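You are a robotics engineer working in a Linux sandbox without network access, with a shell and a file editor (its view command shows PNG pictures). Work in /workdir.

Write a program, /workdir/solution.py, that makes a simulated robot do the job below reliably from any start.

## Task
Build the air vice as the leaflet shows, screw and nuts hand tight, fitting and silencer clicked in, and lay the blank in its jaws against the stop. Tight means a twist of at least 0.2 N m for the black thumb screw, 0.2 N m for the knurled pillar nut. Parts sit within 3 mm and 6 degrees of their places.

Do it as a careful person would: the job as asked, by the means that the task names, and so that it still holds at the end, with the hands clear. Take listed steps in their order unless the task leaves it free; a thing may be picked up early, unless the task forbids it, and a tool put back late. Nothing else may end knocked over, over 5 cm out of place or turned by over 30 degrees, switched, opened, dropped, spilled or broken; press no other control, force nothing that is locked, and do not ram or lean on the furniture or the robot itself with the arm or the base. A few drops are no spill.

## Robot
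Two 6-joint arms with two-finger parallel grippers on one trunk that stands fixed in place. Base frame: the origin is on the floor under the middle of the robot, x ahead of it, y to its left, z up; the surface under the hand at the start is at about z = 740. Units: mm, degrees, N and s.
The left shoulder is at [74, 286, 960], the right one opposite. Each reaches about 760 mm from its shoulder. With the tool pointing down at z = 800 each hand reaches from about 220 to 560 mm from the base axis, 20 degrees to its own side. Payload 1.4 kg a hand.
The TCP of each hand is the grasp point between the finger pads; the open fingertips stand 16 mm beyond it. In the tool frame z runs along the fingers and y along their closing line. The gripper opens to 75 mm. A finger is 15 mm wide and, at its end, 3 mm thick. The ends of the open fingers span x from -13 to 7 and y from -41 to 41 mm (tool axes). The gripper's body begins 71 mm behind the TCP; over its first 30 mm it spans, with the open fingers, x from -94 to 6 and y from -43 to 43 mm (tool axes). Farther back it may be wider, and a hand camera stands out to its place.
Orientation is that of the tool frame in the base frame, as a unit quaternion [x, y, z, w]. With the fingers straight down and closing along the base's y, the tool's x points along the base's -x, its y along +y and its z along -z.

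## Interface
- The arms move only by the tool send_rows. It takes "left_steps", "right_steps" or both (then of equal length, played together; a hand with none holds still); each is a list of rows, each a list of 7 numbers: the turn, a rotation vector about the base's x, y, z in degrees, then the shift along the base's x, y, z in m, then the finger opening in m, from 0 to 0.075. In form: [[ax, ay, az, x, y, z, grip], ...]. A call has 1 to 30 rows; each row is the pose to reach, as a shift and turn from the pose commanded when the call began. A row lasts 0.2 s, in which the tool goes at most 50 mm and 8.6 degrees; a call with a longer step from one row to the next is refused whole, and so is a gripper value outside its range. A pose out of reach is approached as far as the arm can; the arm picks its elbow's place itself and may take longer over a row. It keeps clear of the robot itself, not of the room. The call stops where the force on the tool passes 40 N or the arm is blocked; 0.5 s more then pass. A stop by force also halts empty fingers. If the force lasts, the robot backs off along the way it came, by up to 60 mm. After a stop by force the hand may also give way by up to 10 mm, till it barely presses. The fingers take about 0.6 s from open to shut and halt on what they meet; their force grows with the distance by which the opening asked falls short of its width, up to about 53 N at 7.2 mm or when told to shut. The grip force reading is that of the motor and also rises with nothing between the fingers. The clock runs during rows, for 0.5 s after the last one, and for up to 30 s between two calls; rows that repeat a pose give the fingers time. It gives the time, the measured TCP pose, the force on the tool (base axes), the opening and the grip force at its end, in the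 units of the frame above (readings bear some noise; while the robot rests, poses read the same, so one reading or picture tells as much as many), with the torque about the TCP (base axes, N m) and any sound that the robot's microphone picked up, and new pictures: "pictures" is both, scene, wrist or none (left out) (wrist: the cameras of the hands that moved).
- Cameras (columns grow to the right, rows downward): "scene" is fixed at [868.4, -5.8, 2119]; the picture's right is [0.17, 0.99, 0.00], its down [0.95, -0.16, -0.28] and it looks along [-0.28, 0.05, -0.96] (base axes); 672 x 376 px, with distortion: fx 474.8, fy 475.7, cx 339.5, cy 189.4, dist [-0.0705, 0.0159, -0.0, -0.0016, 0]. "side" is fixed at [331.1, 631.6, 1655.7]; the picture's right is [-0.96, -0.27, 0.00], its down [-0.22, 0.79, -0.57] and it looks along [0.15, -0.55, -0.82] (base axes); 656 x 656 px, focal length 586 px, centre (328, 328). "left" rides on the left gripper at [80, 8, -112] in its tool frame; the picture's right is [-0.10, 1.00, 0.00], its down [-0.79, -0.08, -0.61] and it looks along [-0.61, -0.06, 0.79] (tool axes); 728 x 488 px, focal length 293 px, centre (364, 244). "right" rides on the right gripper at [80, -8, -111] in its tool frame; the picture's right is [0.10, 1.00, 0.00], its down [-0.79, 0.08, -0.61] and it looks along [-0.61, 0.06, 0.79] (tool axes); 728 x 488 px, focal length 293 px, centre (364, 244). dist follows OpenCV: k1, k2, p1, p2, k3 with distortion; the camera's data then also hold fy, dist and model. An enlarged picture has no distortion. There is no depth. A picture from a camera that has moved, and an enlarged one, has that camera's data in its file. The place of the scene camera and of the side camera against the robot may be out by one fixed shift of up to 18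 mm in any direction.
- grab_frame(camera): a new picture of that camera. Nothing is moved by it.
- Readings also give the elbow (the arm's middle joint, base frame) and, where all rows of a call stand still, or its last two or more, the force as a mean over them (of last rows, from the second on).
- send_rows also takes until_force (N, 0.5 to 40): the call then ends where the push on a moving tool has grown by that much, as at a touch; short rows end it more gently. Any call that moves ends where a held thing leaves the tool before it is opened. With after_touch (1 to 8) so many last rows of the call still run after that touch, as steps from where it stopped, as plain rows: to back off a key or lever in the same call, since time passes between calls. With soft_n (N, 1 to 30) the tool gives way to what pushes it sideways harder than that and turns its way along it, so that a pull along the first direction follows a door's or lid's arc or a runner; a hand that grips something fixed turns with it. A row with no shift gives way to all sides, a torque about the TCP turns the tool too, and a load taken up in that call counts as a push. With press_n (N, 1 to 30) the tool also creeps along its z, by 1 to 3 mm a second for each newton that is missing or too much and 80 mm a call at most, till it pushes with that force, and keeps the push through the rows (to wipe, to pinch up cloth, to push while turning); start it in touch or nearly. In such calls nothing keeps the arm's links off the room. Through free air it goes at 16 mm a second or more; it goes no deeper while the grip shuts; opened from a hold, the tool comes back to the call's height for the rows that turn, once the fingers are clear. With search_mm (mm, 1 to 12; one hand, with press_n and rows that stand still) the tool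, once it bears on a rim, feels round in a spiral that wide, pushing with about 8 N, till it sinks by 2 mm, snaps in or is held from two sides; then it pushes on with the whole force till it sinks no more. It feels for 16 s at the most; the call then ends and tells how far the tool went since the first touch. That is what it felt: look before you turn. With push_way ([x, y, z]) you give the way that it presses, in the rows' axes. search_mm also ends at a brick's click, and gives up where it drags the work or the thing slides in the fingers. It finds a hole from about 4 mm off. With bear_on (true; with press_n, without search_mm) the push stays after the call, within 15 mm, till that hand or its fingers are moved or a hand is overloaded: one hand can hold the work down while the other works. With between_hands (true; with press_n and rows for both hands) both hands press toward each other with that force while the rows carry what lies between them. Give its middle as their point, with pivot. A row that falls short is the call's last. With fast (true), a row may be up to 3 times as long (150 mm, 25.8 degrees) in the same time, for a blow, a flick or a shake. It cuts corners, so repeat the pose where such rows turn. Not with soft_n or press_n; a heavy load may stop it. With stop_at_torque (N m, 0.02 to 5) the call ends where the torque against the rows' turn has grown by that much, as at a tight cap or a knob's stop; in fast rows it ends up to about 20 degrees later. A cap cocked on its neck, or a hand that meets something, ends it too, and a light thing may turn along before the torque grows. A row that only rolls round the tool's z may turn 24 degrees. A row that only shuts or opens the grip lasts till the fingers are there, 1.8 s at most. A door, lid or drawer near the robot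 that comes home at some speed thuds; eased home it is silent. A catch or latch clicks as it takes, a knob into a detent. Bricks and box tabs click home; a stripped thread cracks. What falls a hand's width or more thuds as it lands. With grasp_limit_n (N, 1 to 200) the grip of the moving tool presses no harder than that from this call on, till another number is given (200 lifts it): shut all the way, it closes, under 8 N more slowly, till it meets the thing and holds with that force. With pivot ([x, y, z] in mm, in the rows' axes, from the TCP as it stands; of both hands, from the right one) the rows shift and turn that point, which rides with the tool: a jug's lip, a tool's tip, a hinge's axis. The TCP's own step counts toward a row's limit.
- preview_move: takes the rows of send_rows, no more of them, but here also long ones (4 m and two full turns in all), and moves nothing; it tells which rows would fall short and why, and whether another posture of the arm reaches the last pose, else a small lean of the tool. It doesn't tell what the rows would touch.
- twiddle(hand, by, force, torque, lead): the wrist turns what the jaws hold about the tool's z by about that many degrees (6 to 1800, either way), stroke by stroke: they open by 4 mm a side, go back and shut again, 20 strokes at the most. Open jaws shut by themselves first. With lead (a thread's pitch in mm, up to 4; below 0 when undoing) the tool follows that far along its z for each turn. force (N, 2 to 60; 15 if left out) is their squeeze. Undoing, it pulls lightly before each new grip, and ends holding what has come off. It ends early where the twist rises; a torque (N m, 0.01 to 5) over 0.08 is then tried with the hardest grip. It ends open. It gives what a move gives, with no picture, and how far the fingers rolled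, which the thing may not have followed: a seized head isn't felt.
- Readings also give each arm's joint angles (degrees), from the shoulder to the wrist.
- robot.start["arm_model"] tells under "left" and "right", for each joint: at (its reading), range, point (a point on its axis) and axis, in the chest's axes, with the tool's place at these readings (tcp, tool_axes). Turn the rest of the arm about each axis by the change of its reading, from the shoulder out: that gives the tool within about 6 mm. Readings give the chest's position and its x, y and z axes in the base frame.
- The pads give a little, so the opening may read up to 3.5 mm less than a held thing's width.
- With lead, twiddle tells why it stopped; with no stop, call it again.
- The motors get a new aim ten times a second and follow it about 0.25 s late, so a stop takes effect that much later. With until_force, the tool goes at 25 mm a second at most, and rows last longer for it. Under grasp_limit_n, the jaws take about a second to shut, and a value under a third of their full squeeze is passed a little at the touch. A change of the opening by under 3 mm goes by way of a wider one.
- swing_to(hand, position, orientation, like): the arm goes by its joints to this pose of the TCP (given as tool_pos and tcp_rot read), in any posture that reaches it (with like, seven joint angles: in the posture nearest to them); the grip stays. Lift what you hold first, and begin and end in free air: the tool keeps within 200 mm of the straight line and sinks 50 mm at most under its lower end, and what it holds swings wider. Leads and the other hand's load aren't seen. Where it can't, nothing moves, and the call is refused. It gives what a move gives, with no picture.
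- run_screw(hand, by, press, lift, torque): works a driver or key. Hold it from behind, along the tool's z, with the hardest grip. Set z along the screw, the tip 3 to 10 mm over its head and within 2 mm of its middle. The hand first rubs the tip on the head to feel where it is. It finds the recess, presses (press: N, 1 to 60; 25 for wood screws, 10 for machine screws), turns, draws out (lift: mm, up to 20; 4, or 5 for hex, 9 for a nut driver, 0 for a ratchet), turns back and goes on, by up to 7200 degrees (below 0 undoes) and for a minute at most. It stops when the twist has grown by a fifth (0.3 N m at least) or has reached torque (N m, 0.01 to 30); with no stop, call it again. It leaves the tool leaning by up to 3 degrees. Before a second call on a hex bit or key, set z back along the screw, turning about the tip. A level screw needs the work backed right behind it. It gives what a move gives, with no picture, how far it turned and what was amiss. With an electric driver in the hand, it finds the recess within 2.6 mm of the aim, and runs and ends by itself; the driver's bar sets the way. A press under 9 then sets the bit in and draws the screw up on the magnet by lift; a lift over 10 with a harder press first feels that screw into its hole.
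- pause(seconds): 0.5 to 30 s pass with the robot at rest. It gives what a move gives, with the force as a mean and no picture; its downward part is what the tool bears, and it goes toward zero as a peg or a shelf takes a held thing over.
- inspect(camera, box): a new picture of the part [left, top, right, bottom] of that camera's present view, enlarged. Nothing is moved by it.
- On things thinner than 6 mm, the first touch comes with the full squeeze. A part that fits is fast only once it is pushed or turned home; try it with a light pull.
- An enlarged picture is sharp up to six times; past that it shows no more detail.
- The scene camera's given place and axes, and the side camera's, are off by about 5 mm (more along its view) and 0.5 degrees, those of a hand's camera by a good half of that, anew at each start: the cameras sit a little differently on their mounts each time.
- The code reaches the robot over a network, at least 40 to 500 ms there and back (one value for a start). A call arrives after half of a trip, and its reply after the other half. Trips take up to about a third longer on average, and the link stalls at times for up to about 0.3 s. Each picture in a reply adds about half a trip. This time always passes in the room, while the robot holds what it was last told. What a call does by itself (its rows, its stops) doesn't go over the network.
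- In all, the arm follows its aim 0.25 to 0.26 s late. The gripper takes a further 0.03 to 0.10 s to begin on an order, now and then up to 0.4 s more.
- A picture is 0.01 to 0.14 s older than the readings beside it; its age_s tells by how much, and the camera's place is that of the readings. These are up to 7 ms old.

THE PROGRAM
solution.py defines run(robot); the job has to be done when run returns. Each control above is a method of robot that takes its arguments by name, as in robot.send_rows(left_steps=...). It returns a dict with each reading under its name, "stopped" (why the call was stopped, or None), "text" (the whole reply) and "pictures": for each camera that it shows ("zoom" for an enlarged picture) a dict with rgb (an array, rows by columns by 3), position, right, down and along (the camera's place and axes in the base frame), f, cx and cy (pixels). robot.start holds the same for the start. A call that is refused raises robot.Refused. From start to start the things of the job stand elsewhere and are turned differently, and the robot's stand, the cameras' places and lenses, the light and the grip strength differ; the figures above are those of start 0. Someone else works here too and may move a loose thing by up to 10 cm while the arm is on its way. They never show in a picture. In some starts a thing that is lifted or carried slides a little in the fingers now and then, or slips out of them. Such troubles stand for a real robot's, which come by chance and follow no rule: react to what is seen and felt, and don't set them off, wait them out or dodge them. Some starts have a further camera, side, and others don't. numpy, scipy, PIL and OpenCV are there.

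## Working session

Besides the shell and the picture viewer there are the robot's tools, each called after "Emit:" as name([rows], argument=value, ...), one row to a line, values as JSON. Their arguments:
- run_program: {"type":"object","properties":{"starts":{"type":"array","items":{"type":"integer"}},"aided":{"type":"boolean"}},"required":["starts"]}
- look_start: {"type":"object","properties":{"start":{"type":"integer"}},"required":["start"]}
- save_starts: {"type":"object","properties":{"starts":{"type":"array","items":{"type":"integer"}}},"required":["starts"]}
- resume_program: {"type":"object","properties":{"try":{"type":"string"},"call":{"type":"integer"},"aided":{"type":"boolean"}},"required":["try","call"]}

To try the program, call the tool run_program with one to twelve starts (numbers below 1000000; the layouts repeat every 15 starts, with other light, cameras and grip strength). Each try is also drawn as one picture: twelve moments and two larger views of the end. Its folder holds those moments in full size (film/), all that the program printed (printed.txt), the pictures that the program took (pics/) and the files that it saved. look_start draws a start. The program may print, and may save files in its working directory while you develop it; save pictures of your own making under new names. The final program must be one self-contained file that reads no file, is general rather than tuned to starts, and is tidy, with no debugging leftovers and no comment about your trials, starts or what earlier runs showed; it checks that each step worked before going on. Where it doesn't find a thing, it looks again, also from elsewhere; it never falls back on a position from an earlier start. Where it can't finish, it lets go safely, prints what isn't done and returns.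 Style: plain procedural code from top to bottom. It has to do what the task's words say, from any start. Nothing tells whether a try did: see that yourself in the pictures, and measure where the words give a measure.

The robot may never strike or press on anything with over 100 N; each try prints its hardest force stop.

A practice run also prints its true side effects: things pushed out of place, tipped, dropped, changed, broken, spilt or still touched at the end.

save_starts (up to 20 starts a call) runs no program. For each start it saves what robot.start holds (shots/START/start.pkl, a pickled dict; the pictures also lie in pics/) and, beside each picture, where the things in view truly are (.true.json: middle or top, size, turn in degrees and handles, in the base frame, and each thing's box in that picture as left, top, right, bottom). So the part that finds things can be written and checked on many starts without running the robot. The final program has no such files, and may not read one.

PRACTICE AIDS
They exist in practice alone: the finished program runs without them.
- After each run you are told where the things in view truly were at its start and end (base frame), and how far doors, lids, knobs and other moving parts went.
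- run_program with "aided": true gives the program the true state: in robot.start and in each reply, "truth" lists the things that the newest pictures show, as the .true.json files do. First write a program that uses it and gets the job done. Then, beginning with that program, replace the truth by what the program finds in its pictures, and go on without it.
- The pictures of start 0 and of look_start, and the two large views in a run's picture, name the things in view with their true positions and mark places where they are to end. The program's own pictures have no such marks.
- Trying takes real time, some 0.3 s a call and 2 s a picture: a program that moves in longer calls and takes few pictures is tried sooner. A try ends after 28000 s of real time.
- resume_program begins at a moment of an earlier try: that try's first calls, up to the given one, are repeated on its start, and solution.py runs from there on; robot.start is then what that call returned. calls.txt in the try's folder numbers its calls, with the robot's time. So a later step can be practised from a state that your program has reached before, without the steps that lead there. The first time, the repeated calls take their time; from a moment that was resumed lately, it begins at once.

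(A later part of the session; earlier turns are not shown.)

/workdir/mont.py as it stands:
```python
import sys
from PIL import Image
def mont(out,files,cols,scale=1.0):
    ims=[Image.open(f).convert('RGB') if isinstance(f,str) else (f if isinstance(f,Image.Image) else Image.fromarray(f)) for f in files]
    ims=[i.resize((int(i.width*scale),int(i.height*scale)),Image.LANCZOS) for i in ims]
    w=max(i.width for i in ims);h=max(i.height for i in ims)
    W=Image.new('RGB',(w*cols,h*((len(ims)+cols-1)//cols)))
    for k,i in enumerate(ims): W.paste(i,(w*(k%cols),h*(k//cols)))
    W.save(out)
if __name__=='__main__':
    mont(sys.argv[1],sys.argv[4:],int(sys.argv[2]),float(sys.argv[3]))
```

```bash
cd /workdir/dev; cat s6_move.py s7_look.py tools.py lib.py
```

```text
# ---------------------------------------------------------------- keeping clear

CELL, MAP_CORNER, MAP_SIZE = 2.0, np.array([-100.0, -1000.0]), (600, 1000)
WALL = 1300


def cells(points):
    index = np.rint((points[..., :2] - MAP_CORNER) / CELL).astype(np.int32)
    return index[..., 0].clip(0, MAP_SIZE[0] - 1), index[..., 1].clip(0, MAP_SIZE[1] - 1)


def footprint(points):
    return paint(np.zeros(MAP_SIZE, np.uint8), np.transpose(cells(points))[:, ::-1], 1)


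def height_map(world, without=None):
    """The height of what stands at each place: things, the robot's own beam, and whatever is beside the table."""
    heights = np.full(MAP_SIZE, TABLE, np.float32)
    x, y = (MAP_CORNER[i] + CELL * np.arange(MAP_SIZE[i]) for i in (0, 1))
    low, high = world.table.min(0), world.table.max(0)
    heights[np.ix_(x > low[0] + 60, (y < low[1] - 35) | (y > high[1] + 35))] = WALL
    heights[np.ix_(x < 170, np.abs(y) < 410)] = 925
    for thing in world.things:
        model = SHAPES[thing["kind"]]
        for piece, planes in zip(model["pieces"], model["planes"] @ inv(thing["T"])) if thing is not without else ():
            rows, columns = cells(apply(thing["T"], piece))
            window = np.s_[rows.min():rows.max() + 1, columns.min():columns.max() + 1]
            mask = paint(np.zeros(heights[window].shape, np.uint8), np.c_[columns - columns.min(), rows - rows.min()], 1)
            top = apply(thing["T"], piece)[:, 2].max()
            for a, b, c, d in planes[planes[:, 2] > 0.3]:
                top = np.minimum(top, -(a * x[window[0], None] + b * y[window[1]] + d) / c)
            heights[window] = np.maximum(heights[window], top * mask)
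    return heights


def widened(heights, margin):
    size = 2 * int(margin / CELL) + 1
    return cv2.dilate(heights, cv2.getStructuringElement(cv2.MORPH_ELLIPSE if size < 15 else cv2.MORPH_RECT, (size, size)))


def hand_points(narrow, wide):
    """Points of the hand (tool frame) that must stay clear while its opening is between the two."""
    points = []
    for z, x0, thickness in ((16, -6, 2.7), (8, -12, 4), (0, -18, 5.2), (-11, -27, 7), (-22, -37, 12), (-33, -47, 17),
                             (-44, -66, 22), (-54, -97, 29)):
        across = np.linspace(narrow / 2 + 1, wide / 2 + thickness, int((wide - narrow + 2 * thickness) / 20) + 2)
        points += itertools.product(np.linspace(x0, 6.5, int((6 - x0) / 11) + 2), np.r_[across, -across], [z])
    points += itertools.product((-99, -65, -30, 9), (-47, -16, 16, 47), [-62])
    ball = unit(np.array(list(itertools.product((-1, 0, 1), repeat=3)), float))
    return np.vstack([points, (87, 0, -118) + ball * (17, 25, 17), drum(38, -240, -150, -44)[::2]])


def lift_needed(heights, poses, points):
    """How far each pose must be raised for the points to be above the heights."""
    placed = np.float32(points) @ np.float32(poses[..., :3, :3]).swapaxes(-1, -2) + np.float32(poses[..., None, :3, 3])
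    return (heights[cells(placed)] - placed[..., 2]).max(-1)


# ---------------------------------------------------------------- moving

class Trouble(Exception):
    """A step did not work out."""


def take(world, reply):
    """Notes the readings of a reply."""
    for arm in world.arms:
        angles = np.delete(reply[arm.name + "_joint angles"], 2) - (0, 0, 0, 0, 90, 0)
        angles = angles * (-arm.side, 1, 1, 1, -arm.side, -arm.side)
        T, J = tool_pose(arm, angles)
        arm.angles = angles + np.linalg.pinv(J[:3]) @ (reply[arm.name + "_tool_pos"] - T[:3, 3])
        arm.opening = reply[arm.name + "_opening"]
        arm.force, arm.moment = np.array(reply[arm.name + "_force"]), np.array(reply[arm.name + "_moment"])
    world.clicks += "click" in reply["text"]
    return reply


def strain(arm, angles, wrench):
    """How far each joint's command must lead for the tool to exert a force (N) and torque (N mm)."""
    return tool_pose(arm, angles)[1].T @ wrench / STIFFNESS


def drive(world, arm, commands, grips=None):
    """Sends joint commands, a row each, or several where the step is too long for one."""
    poses, openings = [arm.sent], [arm.grip]
    for angles, grip in zip(commands, np.broadcast_to(arm.grip if grips is None else grips, len(commands))):
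        last = poses[-1]
        step = pose_twist(tool_pose(arm, angles)[0] @ inv(last), last[:3, 3])
        count = int(max(np.linalg.norm(step[:3]) / 140, np.degrees(np.linalg.norm(step[3:])) / 25)) + 1
        poses += [twist_pose(step * (i + 1) / count, last[:3, 3]) @ last for i in range(count)]
        openings += [float(np.clip(grip, 0, OPEN))] * count
    for first in range(1, len(poses), 30):
        rows = [np.r_[np.degrees(rotvec(T[:3, :3] @ arm.sent[:3, :3].T)), (T - arm.sent)[:3, 3] / 1000, grip / 1000].tolist()
                for T, grip in zip(poses[first:first + 30], openings[first:])]
        reply = take(world, world.robot.send_rows(**{arm.name + "_steps": rows}, fast=True))
        arm.sent, arm.grip, arm.parked = poses[first + len(rows) - 1], rows[-1][6] * 1000, False
        if reply["stopped"]:
            arm.sent = tool_pose(arm, arm.angles)[0]
            raise Trouble(reply["stopped"])


def at_rest(arm, angles):
    """The command that holds the arm at these readings with no joint straining against its friction."""
    return angles + arm.trim + strain(arm, angles, arm.load)


def along(arm, path, push=0.0):
    """The commands that take the arm through these readings, each joint led by its friction, pushing down (N)."""
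    steps = np.diff(np.vstack([arm.angles, path]), axis=0)
    leads = np.clip(steps * len(path) / 0.1, -1, 1) * FRICTION + steps * DRAG
    return [at_rest(arm, angles) + lead + strain(arm, angles, np.r_[-push * UP, 0, 0, 0]) for angles, lead in zip(path, leads)]


def eased(steps):
    """Shares from 0 to 1, slow at both ends."""
    return 0.5 - 0.5 * np.cos(np.linspace(0, np.pi, int(steps) + 3))


def straight(arm, goal, step):
    """Readings on the straight way from where the tool is to goal, about step mm apart."""
    start = hand(arm)
    twist = pose_twist(goal @ inv(start), start[:3, 3])
    shares = eased(max(np.linalg.norm(twist[:3]), 150 * np.linalg.norm(twist[3:])) / step)[1:]
    return readings_for(arm, np.array([twist_pose(twist * share, start[:3, 3]) @ start for share in shares]))[0]


def glide(world, arm, goal, step=10.0, grip=None):
    """Goes straight to goal, to within a few mm."""
    path = straight(arm, goal, step)
    drive(world, arm, along(arm, [*path, path[-1]]), grip)


def alight(world, arm, goal, height=10.0, way=(), grip=None, free=True):
    """Comes down on goal from a height, after the readings of way.

    All joints ease in together from the same side each time, so that their error repeats. Where
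    goal is in free air, that error is trimmed out for the next move.
    """
    aim, top = readings_for(arm, np.array([goal, shifted(goal, UP * height)]))[0]
    tip = goal[:3, :3] @ (arm.held["in_hand"][:3, 3] if arm.held else PAD)
    J = (lever(tip) @ tool_pose(arm, aim)[1])[:3]
    run_up = np.array([-0.6, 0, 2.5 + height / 40, 0, 0, -1.5])
    run_up[[1, 3, 4]] = np.linalg.solve(J[:, [1, 3, 4]], -J @ run_up)
    path = [*way, *np.clip(top + np.outer((0, 0.3, 0.7, 1), run_up), *LIMITS)]
    commands, top = along(arm, path + path[-1:]), path[-1]
    shares = np.r_[np.linspace(1, 0, int(7 + height / 8))[1:] ** 2, 0]
    ramp = [at_rest(arm, aim + (share + step * DRAG) * (top - aim)) - np.sign(top - aim) * FRICTION
            for share, step in zip(shares, np.diff(np.r_[1, shares]))]
    commands += ramp + [at_rest(arm, aim)]
    grips = np.where(np.arange(len(commands)) < len(way) // 2, arm.grip, arm.grip if grip is None else grip)
    drive(world, arm, commands, grips)
    if free:
        arm.trim = np.clip(arm.trim + 0.85 * (aim - arm.angles), -5, 5)
    trace("alight", (hand(arm) - goal)[:3, 3].round(1), arm.trim.round(1), "J3 %d" % aim[2])


def folded(arm, swing):
    """The joint angles of the arm drawn in, and swung outward by so many degrees."""
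    return np.array([swing * arm.side, 2, 104, 74, 0, 0.0])


def sweep(first, last):
    """Joint angles from first to last, easing in and out, and how far along each is."""
    share = eased((np.abs(last - first) / (7, 6, 9, 12, 12, 14)).max())
    return first + np.outer(share, last - first), share


def way_to(world, arm, goal, grip=None):
    """Readings that take the tool up, across over everything, and down to just above goal."""
    if arm.parked:
        drive(world, arm, sweep(arm.angles, folded(arm, 15))[0][::2])
    arm.local = np.eye(4)
    start = hand(arm)
    points = hand_points(min(arm.opening, grip or OPEN), max(arm.opening, grip or 0))
    if arm.held:
        points = np.vstack([points, apply(arm.held["in_hand"], SHAPES[arm.held["kind"]]["corners"])])
    heights = height_map(world)
    heights = widened(np.where(heights < WALL, heights, np.float32(TABLE)), 24) + 25
    ends = np.array([start, goal])
    for _ in range(5):
        first, last = readings_for(arm, ends)[0]
        across, share = sweep(first, last)
        lifts = lift_needed(heights, np.array([hand(arm, angles) for angles in across]), points).clip(0, 120)
        if lifts.max() < 2:
            break
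        ends[:, 2, 3] += [(lifts * np.minimum(2 - 2 * share, 1)).max(), (lifts * np.minimum(2 * share, 1)).max()]
    rise, fall = ends[:, 2, 3] - (start[2, 3], goal[2, 3])
    up = [shifted(start, UP * z) for z in (4, 10, 20, 35, *range(55, 500, 25)) if z < rise - 5]
    down = [shifted(goal, UP * z) for z in range(12, 500, 25) if z < fall][::-1]
    return [readings_for(arm, T)[0] for T in up] + list(across) + [readings_for(arm, T)[0] for T in down]


def travel(world, arm, goal, height=10.0, grip=None):
    alight(world, arm, goal, height, way_to(world, arm, shifted(goal, UP * height), grip), grip)


def park(world, arm):
    """Takes the arm out of the way, beside its shoulder."""
    if not arm.parked:
        way = way_to(world, arm, hand(arm, folded(arm, 15)))
        drive(world, arm, along(arm, way + list(sweep(way[-1], folded(arm, 80))[0])))
        arm.parked = True


# ---------------------------------------------------------------- looking

def hand_shapes(arm):
    T, (swing, shoulder, elbow) = hand(arm), arm.angles[:3]
    upper = pose(rz(swing), arm.shoulder + arm.error[:3]) @ pose(ry(shoulder), (OFFSET, 0, 0))
    return [dict(kind="finger", T=T @ pose(p=(0, arm.opening / 2, 0)), grown=1.0),
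            dict(kind="thumb", T=T @ pose(p=(0, -arm.opening / 2, 0)), grown=1.0), dict(kind="palm", T=T),
            dict(kind="limb", T=upper), dict(kind="limb", T=upper @ pose(ry(elbow - CROOK), UP * UPPER_ARM))]


def solids(world, *without):
    """Everything that can hide something else."""
    found = list(world.things)
    for arm in world.arms:
        found += hand_shapes(arm) if not arm.parked else []
        if arm.held:
            arm.held["T"] = hand(arm) @ arm.held["in_hand"]
            found.append(arm.held)
    return [solid for solid in found if not any(solid is other for other in without)]


def pixels_in(picture, view, points):
    """Where points show in a camera's whole picture, distortion and all."""
    offsets = project(view, points)[0] - view["c"]
    k1, k2 = picture["dist"][:2] if picture.get("dist") is not None else (0, 0)
    r2 = np.minimum(np.square(offsets / view["f"]).sum(1, keepdims=True), 1.5)
    return view["c"] + offsets * (1 + k1 * r2 + k2 * r2 ** 2)


def enlarged(world, camera, size, centre, zoom):
    half = size / zoom / 2
    centre = np.clip(centre, half, size - half)
    box = np.rint(np.r_[centre - half, centre + half]).astype(int).tolist()
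    return world.robot.inspect(camera=camera, box=box)["pictures"]["zoom"]


def camera_view(world, camera, T, points=None, most=6.0):
    """A new view from a camera at pose T, enlarged to the points if there are any."""
    if points is None:
        picture = world.robot.grab_frame(camera=camera)["pictures"][camera]
    else:
        picture = world.robot.start["pictures"][camera]
        whole = dict(make_view(picture), T=T)
        at = pixels_in(picture, whole, points).clip(0, whole["size"])
        zoom = np.clip((whole["size"] / (np.ptp(at, axis=0) + 1)).min(), 1.2, most)
        picture = enlarged(world, camera, whole["size"], (at.min(0) + at.max(0)) / 2, zoom)
    return dict(make_view(picture), T=T)


def hand_view(world, arm, points=None):
    return camera_view(world, arm.name, hand(arm) @ arm.camera, points, 3.5)


def around(thing, margin):
    """The corners of a box around a thing."""
    corners = apply(thing["T"], SHAPES[thing["kind"]]["corners"])
    return np.array(list(itertools.product(*zip(corners.min(0) - margin, corners.max(0) + margin))))


def mount_camera(world, arm):
    """Finds how the hand camera sits on the hand, from how it sees the open fingers."""
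    view = make_view(world.robot.start["pictures"][arm.name], inv(tool_pose(arm, arm.angles)[0]))
    fingers = [dict(kind=kind, T=pose(p=(0, side * OPEN / 2, 0))) for kind, side in (("finger", 1), ("thumb", -1))]
    result = search(fingers, [view], [], spread(3, 0.3), view["T"][:3, 3], 12, 0)
    arm.camera = inv(result["X"]) @ view["T"] if result["support"] > 0.5 else view["T"]


def vice(world):
    return [world.base] + [thing for thing in world.things if thing.get("home")]


def follow_vice(world):
    """Notes how the vice has slid on the table, from a new view of the scene camera, which it gives."""
    view = camera_view(world, "scene", world.cameras["scene"], around(world.base, 25))
    parts = vice(world)
    result = search(parts, [view], solids(world, *parts), spread((4, 4, 0.01), (0.01, 0.01, 1)), middle(world.base), 4)
    trace("vice", result["support"], result["count"], pose_twist(result["X"], middle(world.base)) * DEG)
    if result["support"] < 0.45 and result["count"] > 200:
        raise Trouble("the vice is not where it was")
    for thing in parts if result["support"] * result["count"] > 120 else ():
        thing["T"] = result["X"] @ thing["T"]
    return view


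def take_bearings(world, arm, views):
    """Corrects the arm's error, and the views, by where they show the vice. Tells whether they do."""
    arm.local, before = np.eye(4), hand(arm)
    T, J = hand(arm), tool_pose(arm, arm.angles)[1]
    H = np.c_[np.eye(6, 3), J, J @ sag(arm.angles)]
    noise = spread(0.7, 0.15) + 0.15 ** 2 * np.outer(J[:, 0], J[:, 0])
    prior = H @ arm.doubt @ H.T + 4 * noise
    for view in views:
        view["T"] = T @ arm.camera
    tries = 48 if np.trace(prior[3:, 3:]) > np.radians(1.5) ** 2 else 4
    result = search(vice(world), views, solids(world, *vice(world)), prior, T[:3, 3], tries)
    seen = result["support"] > 0.5 and result["count"] > 60
    if seen:
        twist = pose_twist(inv(result["X"]), T[:3, 3])
        gain = arm.doubt @ H.T @ np.linalg.inv(H @ arm.doubt @ H.T + noise + np.linalg.pinv(result["known"]))
        arm.error = arm.error + gain @ twist
        arm.doubt = 1.03 * (arm.doubt - gain @ H @ arm.doubt)
    arm.local = (inv(result["X"]) @ T if seen else before) @ inv(hand(arm))
    for view in views:
        view["T"] = hand(arm) @ arm.camera
    trace("bearings", arm.name, result["support"], result["count"], pose_twist(inv(result["X"]), T[:3, 3]) * DEG, arm.error)
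    return seen


def use(world, arm):
    for other in world.arms:
        if other is not arm:
            park(world, other)


def calibrate(world, arm):
    """Measures the arm's error by looking at the base from the postures that tell most about it."""
    use(world, arm)
    centre = middle(world.base)
    bearing = np.degrees(np.arctan2(*(centre - arm.shoulder)[1::-1]))
    poses = []
    for turn, tilt, distance, aside in itertools.product(range(-90, 91, 30), (-30, -10, 10, 35), (260, 340, 420), (-0.4, 0, 0.4)):
        R = rz(bearing + turn) @ ry(-tilt) @ DOWN
        for point in ((aside, 0, 1), (0, aside, 1)):
            poses.append(pose(R, centre - R @ apply(arm.camera, distance * unit(np.array(point)))))
    poses = np.array(poses)
    angles, room = readings_for(arm, poses)
    good = (room > 8) & (lift_needed(widened(height_map(world), 40), poses, hand_points(OPEN, OPEN)) < -40)
    choices = [(T, np.c_[np.eye(6, 3), tool_pose(arm, a)[1], np.zeros(6)]) for T, a in zip(poses[good], angles[good])]
    seen = 0
    for _ in range(10):
        gains = [np.linalg.det(H @ arm.doubt @ H.T + spread(1, 0.2)) for _, H in choices]
        near = [np.linalg.norm(T[:3, 3] - centre) for T, _ in choices]
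        travel(world, arm, choices.pop(np.argmax(gains / np.power(near, 2)) if seen else np.argmin(near))[0])
        seen += take_bearings(world, arm, [hand_view(world, arm, around(world.base, 10 if seen > 2 else 50))])
        if seen == 5:
            return
    raise Trouble("the %s hand's camera does not find the base" % arm.name)


def overview(world, camera, area, zoom):
    """A view from above on area (x0, x1, y0, y1), joined from enlarged pictures of a fixed camera."""
    picture = world.robot.grab_frame(camera=camera)["pictures"][camera]
    whole = make_view(picture)
    whole["T"] = world.cameras.setdefault(camera, whole["T"])
    spots = np.array(list(itertools.product(np.arange(*area[:2], 15), np.arange(*area[2:], 15), [TABLE + 10])))
    at = pixels_in(picture, whole, spots)
    at, tile, views = at[(at > 0).all(1) & (at < whole["size"]).all(1)], whole["size"] / zoom * 0.94, [whole]
    for v in np.arange(at[:, 1].min(initial=9999), at[:, 1].max(initial=0), tile[1]):
        row = at[np.abs(at[:, 1] - v - tile[1] / 2) <= tile[1] / 2 + 1, 0]
        for u in np.arange(row.min(), row.max() + 0.1, tile[0]):
            views.append(dict(make_view(enlarged(world, camera, whole["size"], (u, v) + tile / 2, zoom)), T=whole["T"]))
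    top = overhead(views, area)
    table_top(top)
    return top


def find_parts(world, top):
    """Adds the loose parts that the view from above shows and that aren't known yet."""
    find(top, [], world.things, {kind: n for kind, n in KINDS.items() if kind not in ROUND}, False, 0.95)
    find(top, [], world.things, {kind: n for kind, n in KINDS.items() if kind in ROUND}, False, 1.1)
    find(top, [], world.things, dict(KINDS, spacer=0), True, 0.7)


def survey(world):
    """Finds the table and the things on it with the scene camera."""
    whole = make_view(world.robot.grab_frame(camera="scene")["pictures"]["scene"])
    world.table = table_top(overhead([whole], (100, 1100, -950, 950), 1.0))
    low, high = world.table.min(0), world.table.max(0)
    world.area = (low[0] - 25, low[0] + 540, max(low[1], -760), min(high[1], 760))
    top = overview(world, "scene", world.area, 4)
    find(top, [], world.things, dict(base=1), False, 0.6)
    if not world.things:
        raise Trouble("the base is not to be seen")
    world.base = base = world.things[0]
    base["T"] = fit([base], [top], [], spread(20, (0.01, 0.01, 1)), middle(base), 4)["X"] @ base["T"]
    top["T"], world.cameras["scene"] = (shifted(T, UP * (TABLE - base["T"][2, 3])) for T in (top["T"], world.cameras["scene"]))
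    base.update(T=pose(rz(heading(base["T"])), (*base["T"][:2, 3], TABLE)), doubt=0)
    find(top, [], world.things, dict(leaflet=1, rack=1), False, 0.5)
    find_parts(world, top)
    trace_view("survey", top, world.things)


def wake(robot):
    """Clears the arms from the table, finds the things on it and calibrates the arms."""
    world = SimpleNamespace(robot=robot, arms=[make_arm("left", 1), make_arm("right", -1)], things=[], cameras={}, grasps={}, clicks=0)
    take(world, robot.start)
    for arm in world.arms:
        mount_camera(world, arm)
    for arm in world.arms:
        arm.sent, arm.parked = pose(rz(80 * arm.side) @ DOWN, (90, 520 * arm.side, 980)), True
        take(world, robot.swing_to(hand=arm.name, position=arm.sent[:3, 3].tolist(),
                                   orientation=Rotation.from_matrix(arm.sent[:3, :3]).as_quat().tolist()))
    survey(world)
    left, right = world.arms
    calibrate(world, right)
    left.error[:3], left.doubt[:3, :3] = right.error[:3], right.doubt[:3, :3] + np.eye(3) * 9
    calibrate(world, left)
    return world
import pickle,sys,glob,json
sys.path.insert(0,'/workdir')
from mont import mont
np.set_printoptions(precision=2,suppress=True,linewidth=200)
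def overlay(view,things,blockers=(),im=None,col=(0,255,0),s=1):
    if im is None: im=cv2.resize(view['image'],None,fx=s,fy=s,interpolation=cv2.INTER_CUBIC)
    P,_,_=visible_edges(view,things,blockers,4/s,5000)
    for u,v in (project(view,P)[0]+.5)*s-.5: cv2.circle(im,(int(round(u*8)),int(round(v*8))),6,col,-1,cv2.LINE_AA,3)
    return im
def truth(i):
    d={}
    for f in glob.glob(f'/workdir/shots/{i}/pics/*.true.json'):
        for t in json.load(open(f))['things']: d[(t['name'],tuple(t['centre']))]=t
    return [tthing(t) for t in d.values()]
KIND={'short dowel pin':'dowel','fixed jaw':'fixed','sliding jaw':'slider','keeper strip':'keeper','stepped soft jaw':'soft','air cylinder':'cylinder','rod guard':'guard','orange tipped stop pin':'pin','trial blank':'blank','black thumb screw':'screw','knurled pillar nut':'nut'}
def tthing(t):
    k=KIND[t['name']]; R=rz(t['yaw'])
    return dict(kind=k,T=pose(R,np.array(t['centre'])-R@SHAPES[k]['middle']),tilt=t['tilt'])
def fit_dims(kind,obs,fixed=(),rounds=5,sig=1.5):
    # obs: list of dict(views,T,blockers,prior)
    f,d=PM[kind]; names=[n for n in d if n not in fixed]; d0=dict(d)
    for n in names: d[n]+=np.random.uniform(-.01,.01)
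    for rd in range(rounds):
        SHAPES[kind]=f(**d); S0=SHAPES[kind]
        pert=[f(**{**d,n:d[n]+1e-5}) for n in names]
        n=len(names); A=np.zeros((n+6*len(obs),)*2); b=np.zeros(len(A)); rms=[]
        A[:n,:n]=np.eye(n)/sig**2; b[:n]=[(d0[k]-d[k])/sig**2 for k in names]
        for oi,o in enumerate(obs):
            sl=np.r_[np.arange(n),n+6*oi+np.arange(6)]; th=dict(kind=kind,T=o['T'])
            A[np.ix_(sl[n:],sl[n:])]+=np.linalg.inv(o.get('prior',spread(5,3)))*(30 if 'mean' in o else 1)
            if 'mean' in o: b[sl[n:]]-=30*np.linalg.inv(o['prior'])@pose_twist(o['T']@inv(o['mean']),o['mean'][:3,3])
            for v in o['views']:
                eye=v['T'][:3,3]; SHAPES[kind]=S0; P,D,_=outline(th,eye); dP=[]
                for S in pert: SHAPES[kind]=S; dP.append((outline(th,eye)[0]-P)/1e-5)
                SHAPES[kind]=S0
                at,z=project(v,P); k=(z>20)&(at>5).all(1)&(at<v['size']-6).all(1)&~hidden(P,eye,[th]+o.get('blockers',[]))
                if k.sum()<5: continue
                P,D,z=P[k],D[k],z[k]; dP=np.array(dP)[:,k]; at,N=edge_normals(v,P,D)
                w=max(1.0,np.median(v['f']/z)*[1,.6,.35,.2,.1,.1,.1,.1][rd]); off,st=edges_across(v,at,N,min(2*w+1,9.9))
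                W=st*np.exp(-.5*(off/w)**2); tot=W.sum(1); e=(W**2*off).sum(1)/((W**2).sum(1)+1e-12)
                push=(np.c_[N*v['f'],-((at-v['c'])*N).sum(1)]/z[:,None])@v['T'][:3,:3].T
                J=np.c_[(dP*push).sum(2).T,push,np.cross(P-o['T'][:3,3],push)]; tr=tot**2/(tot**2+.08)
                A[np.ix_(sl,sl)]+=J.T@(J*tr[:,None]); b[sl]+=J.T@(tr*e); rms.append((np.sqrt((tr*e*e).sum()/tr.sum()),tr.mean()))
        x=np.linalg.solve(A,b)
        for i,k in enumerate(names): d[k]+=x[i]
        for oi,o in enumerate(obs): o['T']=twist_pose(x[n+6*oi:n+6*oi+6],o['T'][:3,3])@o['T']
    SHAPES[kind]=f(**d); sd=np.sqrt(np.diag(np.linalg.inv(A)))
    print(kind,' '.join('%s=%.2f%s'%(k,d[k],'(%.1f)'%s if s>.1 else '') for k,s in zip(names,sd)),'| rms,found',np.mean(rms,0))
def save_dims(): json.dump({k:v[1] for k,v in PM.items()},open('/workdir/dev/dims.json','w'))
def tool(r,h): return pose(Rotation.from_quat(r[h+'_tcp_rot']).as_matrix(),r[h+'_tool_pos'])
def rectify(v,T,ax,lim,at,s=5,g=10):
    # plane of frame T spanned by axes ax=(i,j); lim=(a0,a1,b0,b1); third coordinate = at
    a=np.arange(lim[0],lim[1],1/s); b=np.arange(lim[2],lim[3],1/s); P=np.full((len(b),len(a),3),float(at))
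    P[...,ax[0]]=a[None]; P[...,ax[1]]=b[:,None]
    im=cv2.remap(v['image'],project(v,apply(T,P))[0].astype(np.float32),None,cv2.INTER_CUBIC); o=im.copy()
    for x in np.arange(np.ceil(lim[0]/g)*g,lim[1],g): u=int((x-lim[0])*s); cv2.line(o,(u,0),(u,len(b)),(255,255,0)); cv2.putText(im,'%g'%x,(u+1,10),0,.35,(255,255,255)); cv2.putText(o,'%g'%x,(u+1,10),0,.35,(255,255,255))
    for y in np.arange(np.ceil(lim[2]/g)*g,lim[3],g): u=int((y-lim[2])*s); cv2.line(o,(0,u),(len(a),u),(255,255,0)); cv2.putText(im,'%g'%y,(1,u-1),0,.35,(255,255,255)); cv2.putText(o,'%g'%y,(1,u-1),0,.35,(255,255,255))
    return cv2.addWeighted(im,.75,o,.25,0)
# ---- development tracing (not in the final program)
import time,os,copy
DEG=np.array([1,1,1,57.3,57.3,57.3]); _L={'n':0,'t':0,'pic':0,'t0':time.time()}
def trace(*a):
    with open('log.txt','a') as f: print('[%d %.0fs %.0fr]'%(_L['n'],_L['t'],time.time()-_L['t0']),*[('%.2f'%x if isinstance(x,(float,np.floating)) else x) for x in a],file=f)
def trace_view(name,view,things,blockers=()):
    os.makedirs('o',exist_ok=True); _L['pic']+=1
    cv2.imwrite('o/%04d_%d_%s.jpg'%(_L['n'],_L['pic'],name),(overlay(view,things,blockers) if things else view['image'])[...,::-1])
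class Spy:
    def __init__(s,robot): s.r=robot; s.start=robot.start; s.Refused=robot.Refused; s.truth=None
    def __getattr__(s,k):
        def f(**kw):
            r=getattr(s.r,k)(**kw); _L['n']+=1; _L['t']=r.get('time_s',_L['t'])
            if r.get('truth'): s.truth=r['truth']
            if r.get('stopped'): trace('STOPPED',r['stopped'])
            for l in r.get('text','').split('\n'):
                if 'sound' in l or 'heard' in l or 'short' in l or 'note' in l.lower(): trace('TEXT',l[:300])
            return r
        return f
def checkpoint(world,name,say=True):
    os.makedirs('ck',exist_ok=True)
    if not os.path.exists('ck/start.pkl'): pickle.dump(world.robot.start,open('ck/start.pkl','wb'))
    w=copy.copy(world); w.robot=None; w.grasps={}; pickle.dump((w,dict(_L)),open('ck/%d.pkl'%_L['n'],'wb'))
    if say: trace('CHECKPOINT',name)
def restore(robot,path,n=None):
    if n is None: world,L,start=pickle.load(open(path,'rb'))
    else: (world,L),start=(pickle.load(open(f'/workdir/runs/{path}/ck/{k}.pkl','rb')) for k in (n,'start'))
    _L.update(n=L['n'],t=L['t']); world.robot=robot; robot.start=start; world.grasps={}; world.clicks=getattr(world,"clicks",0); return world
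_drive=drive
def drive(world,*a,**k):
    r=_drive(world,*a,**k); checkpoint(world,'',False); return r
def true_of(world,name):
    t=world.robot.truth or []
    return [(x['centre'],x['yaw'],x['tilt']) for x in (t if isinstance(t,list) else t['things']) if name in x['name']]
import os
os.environ["OMP_NUM_THREADS"]="1"; os.environ["OPENBLAS_NUM_THREADS"]="1"
import glob as _g
for _f in sorted(_g.glob('/workdir/dev/s[0-9]_*.py'))+['/workdir/dev/tools.py']: exec(compile(open(_f).read(),_f,'exec'))
```

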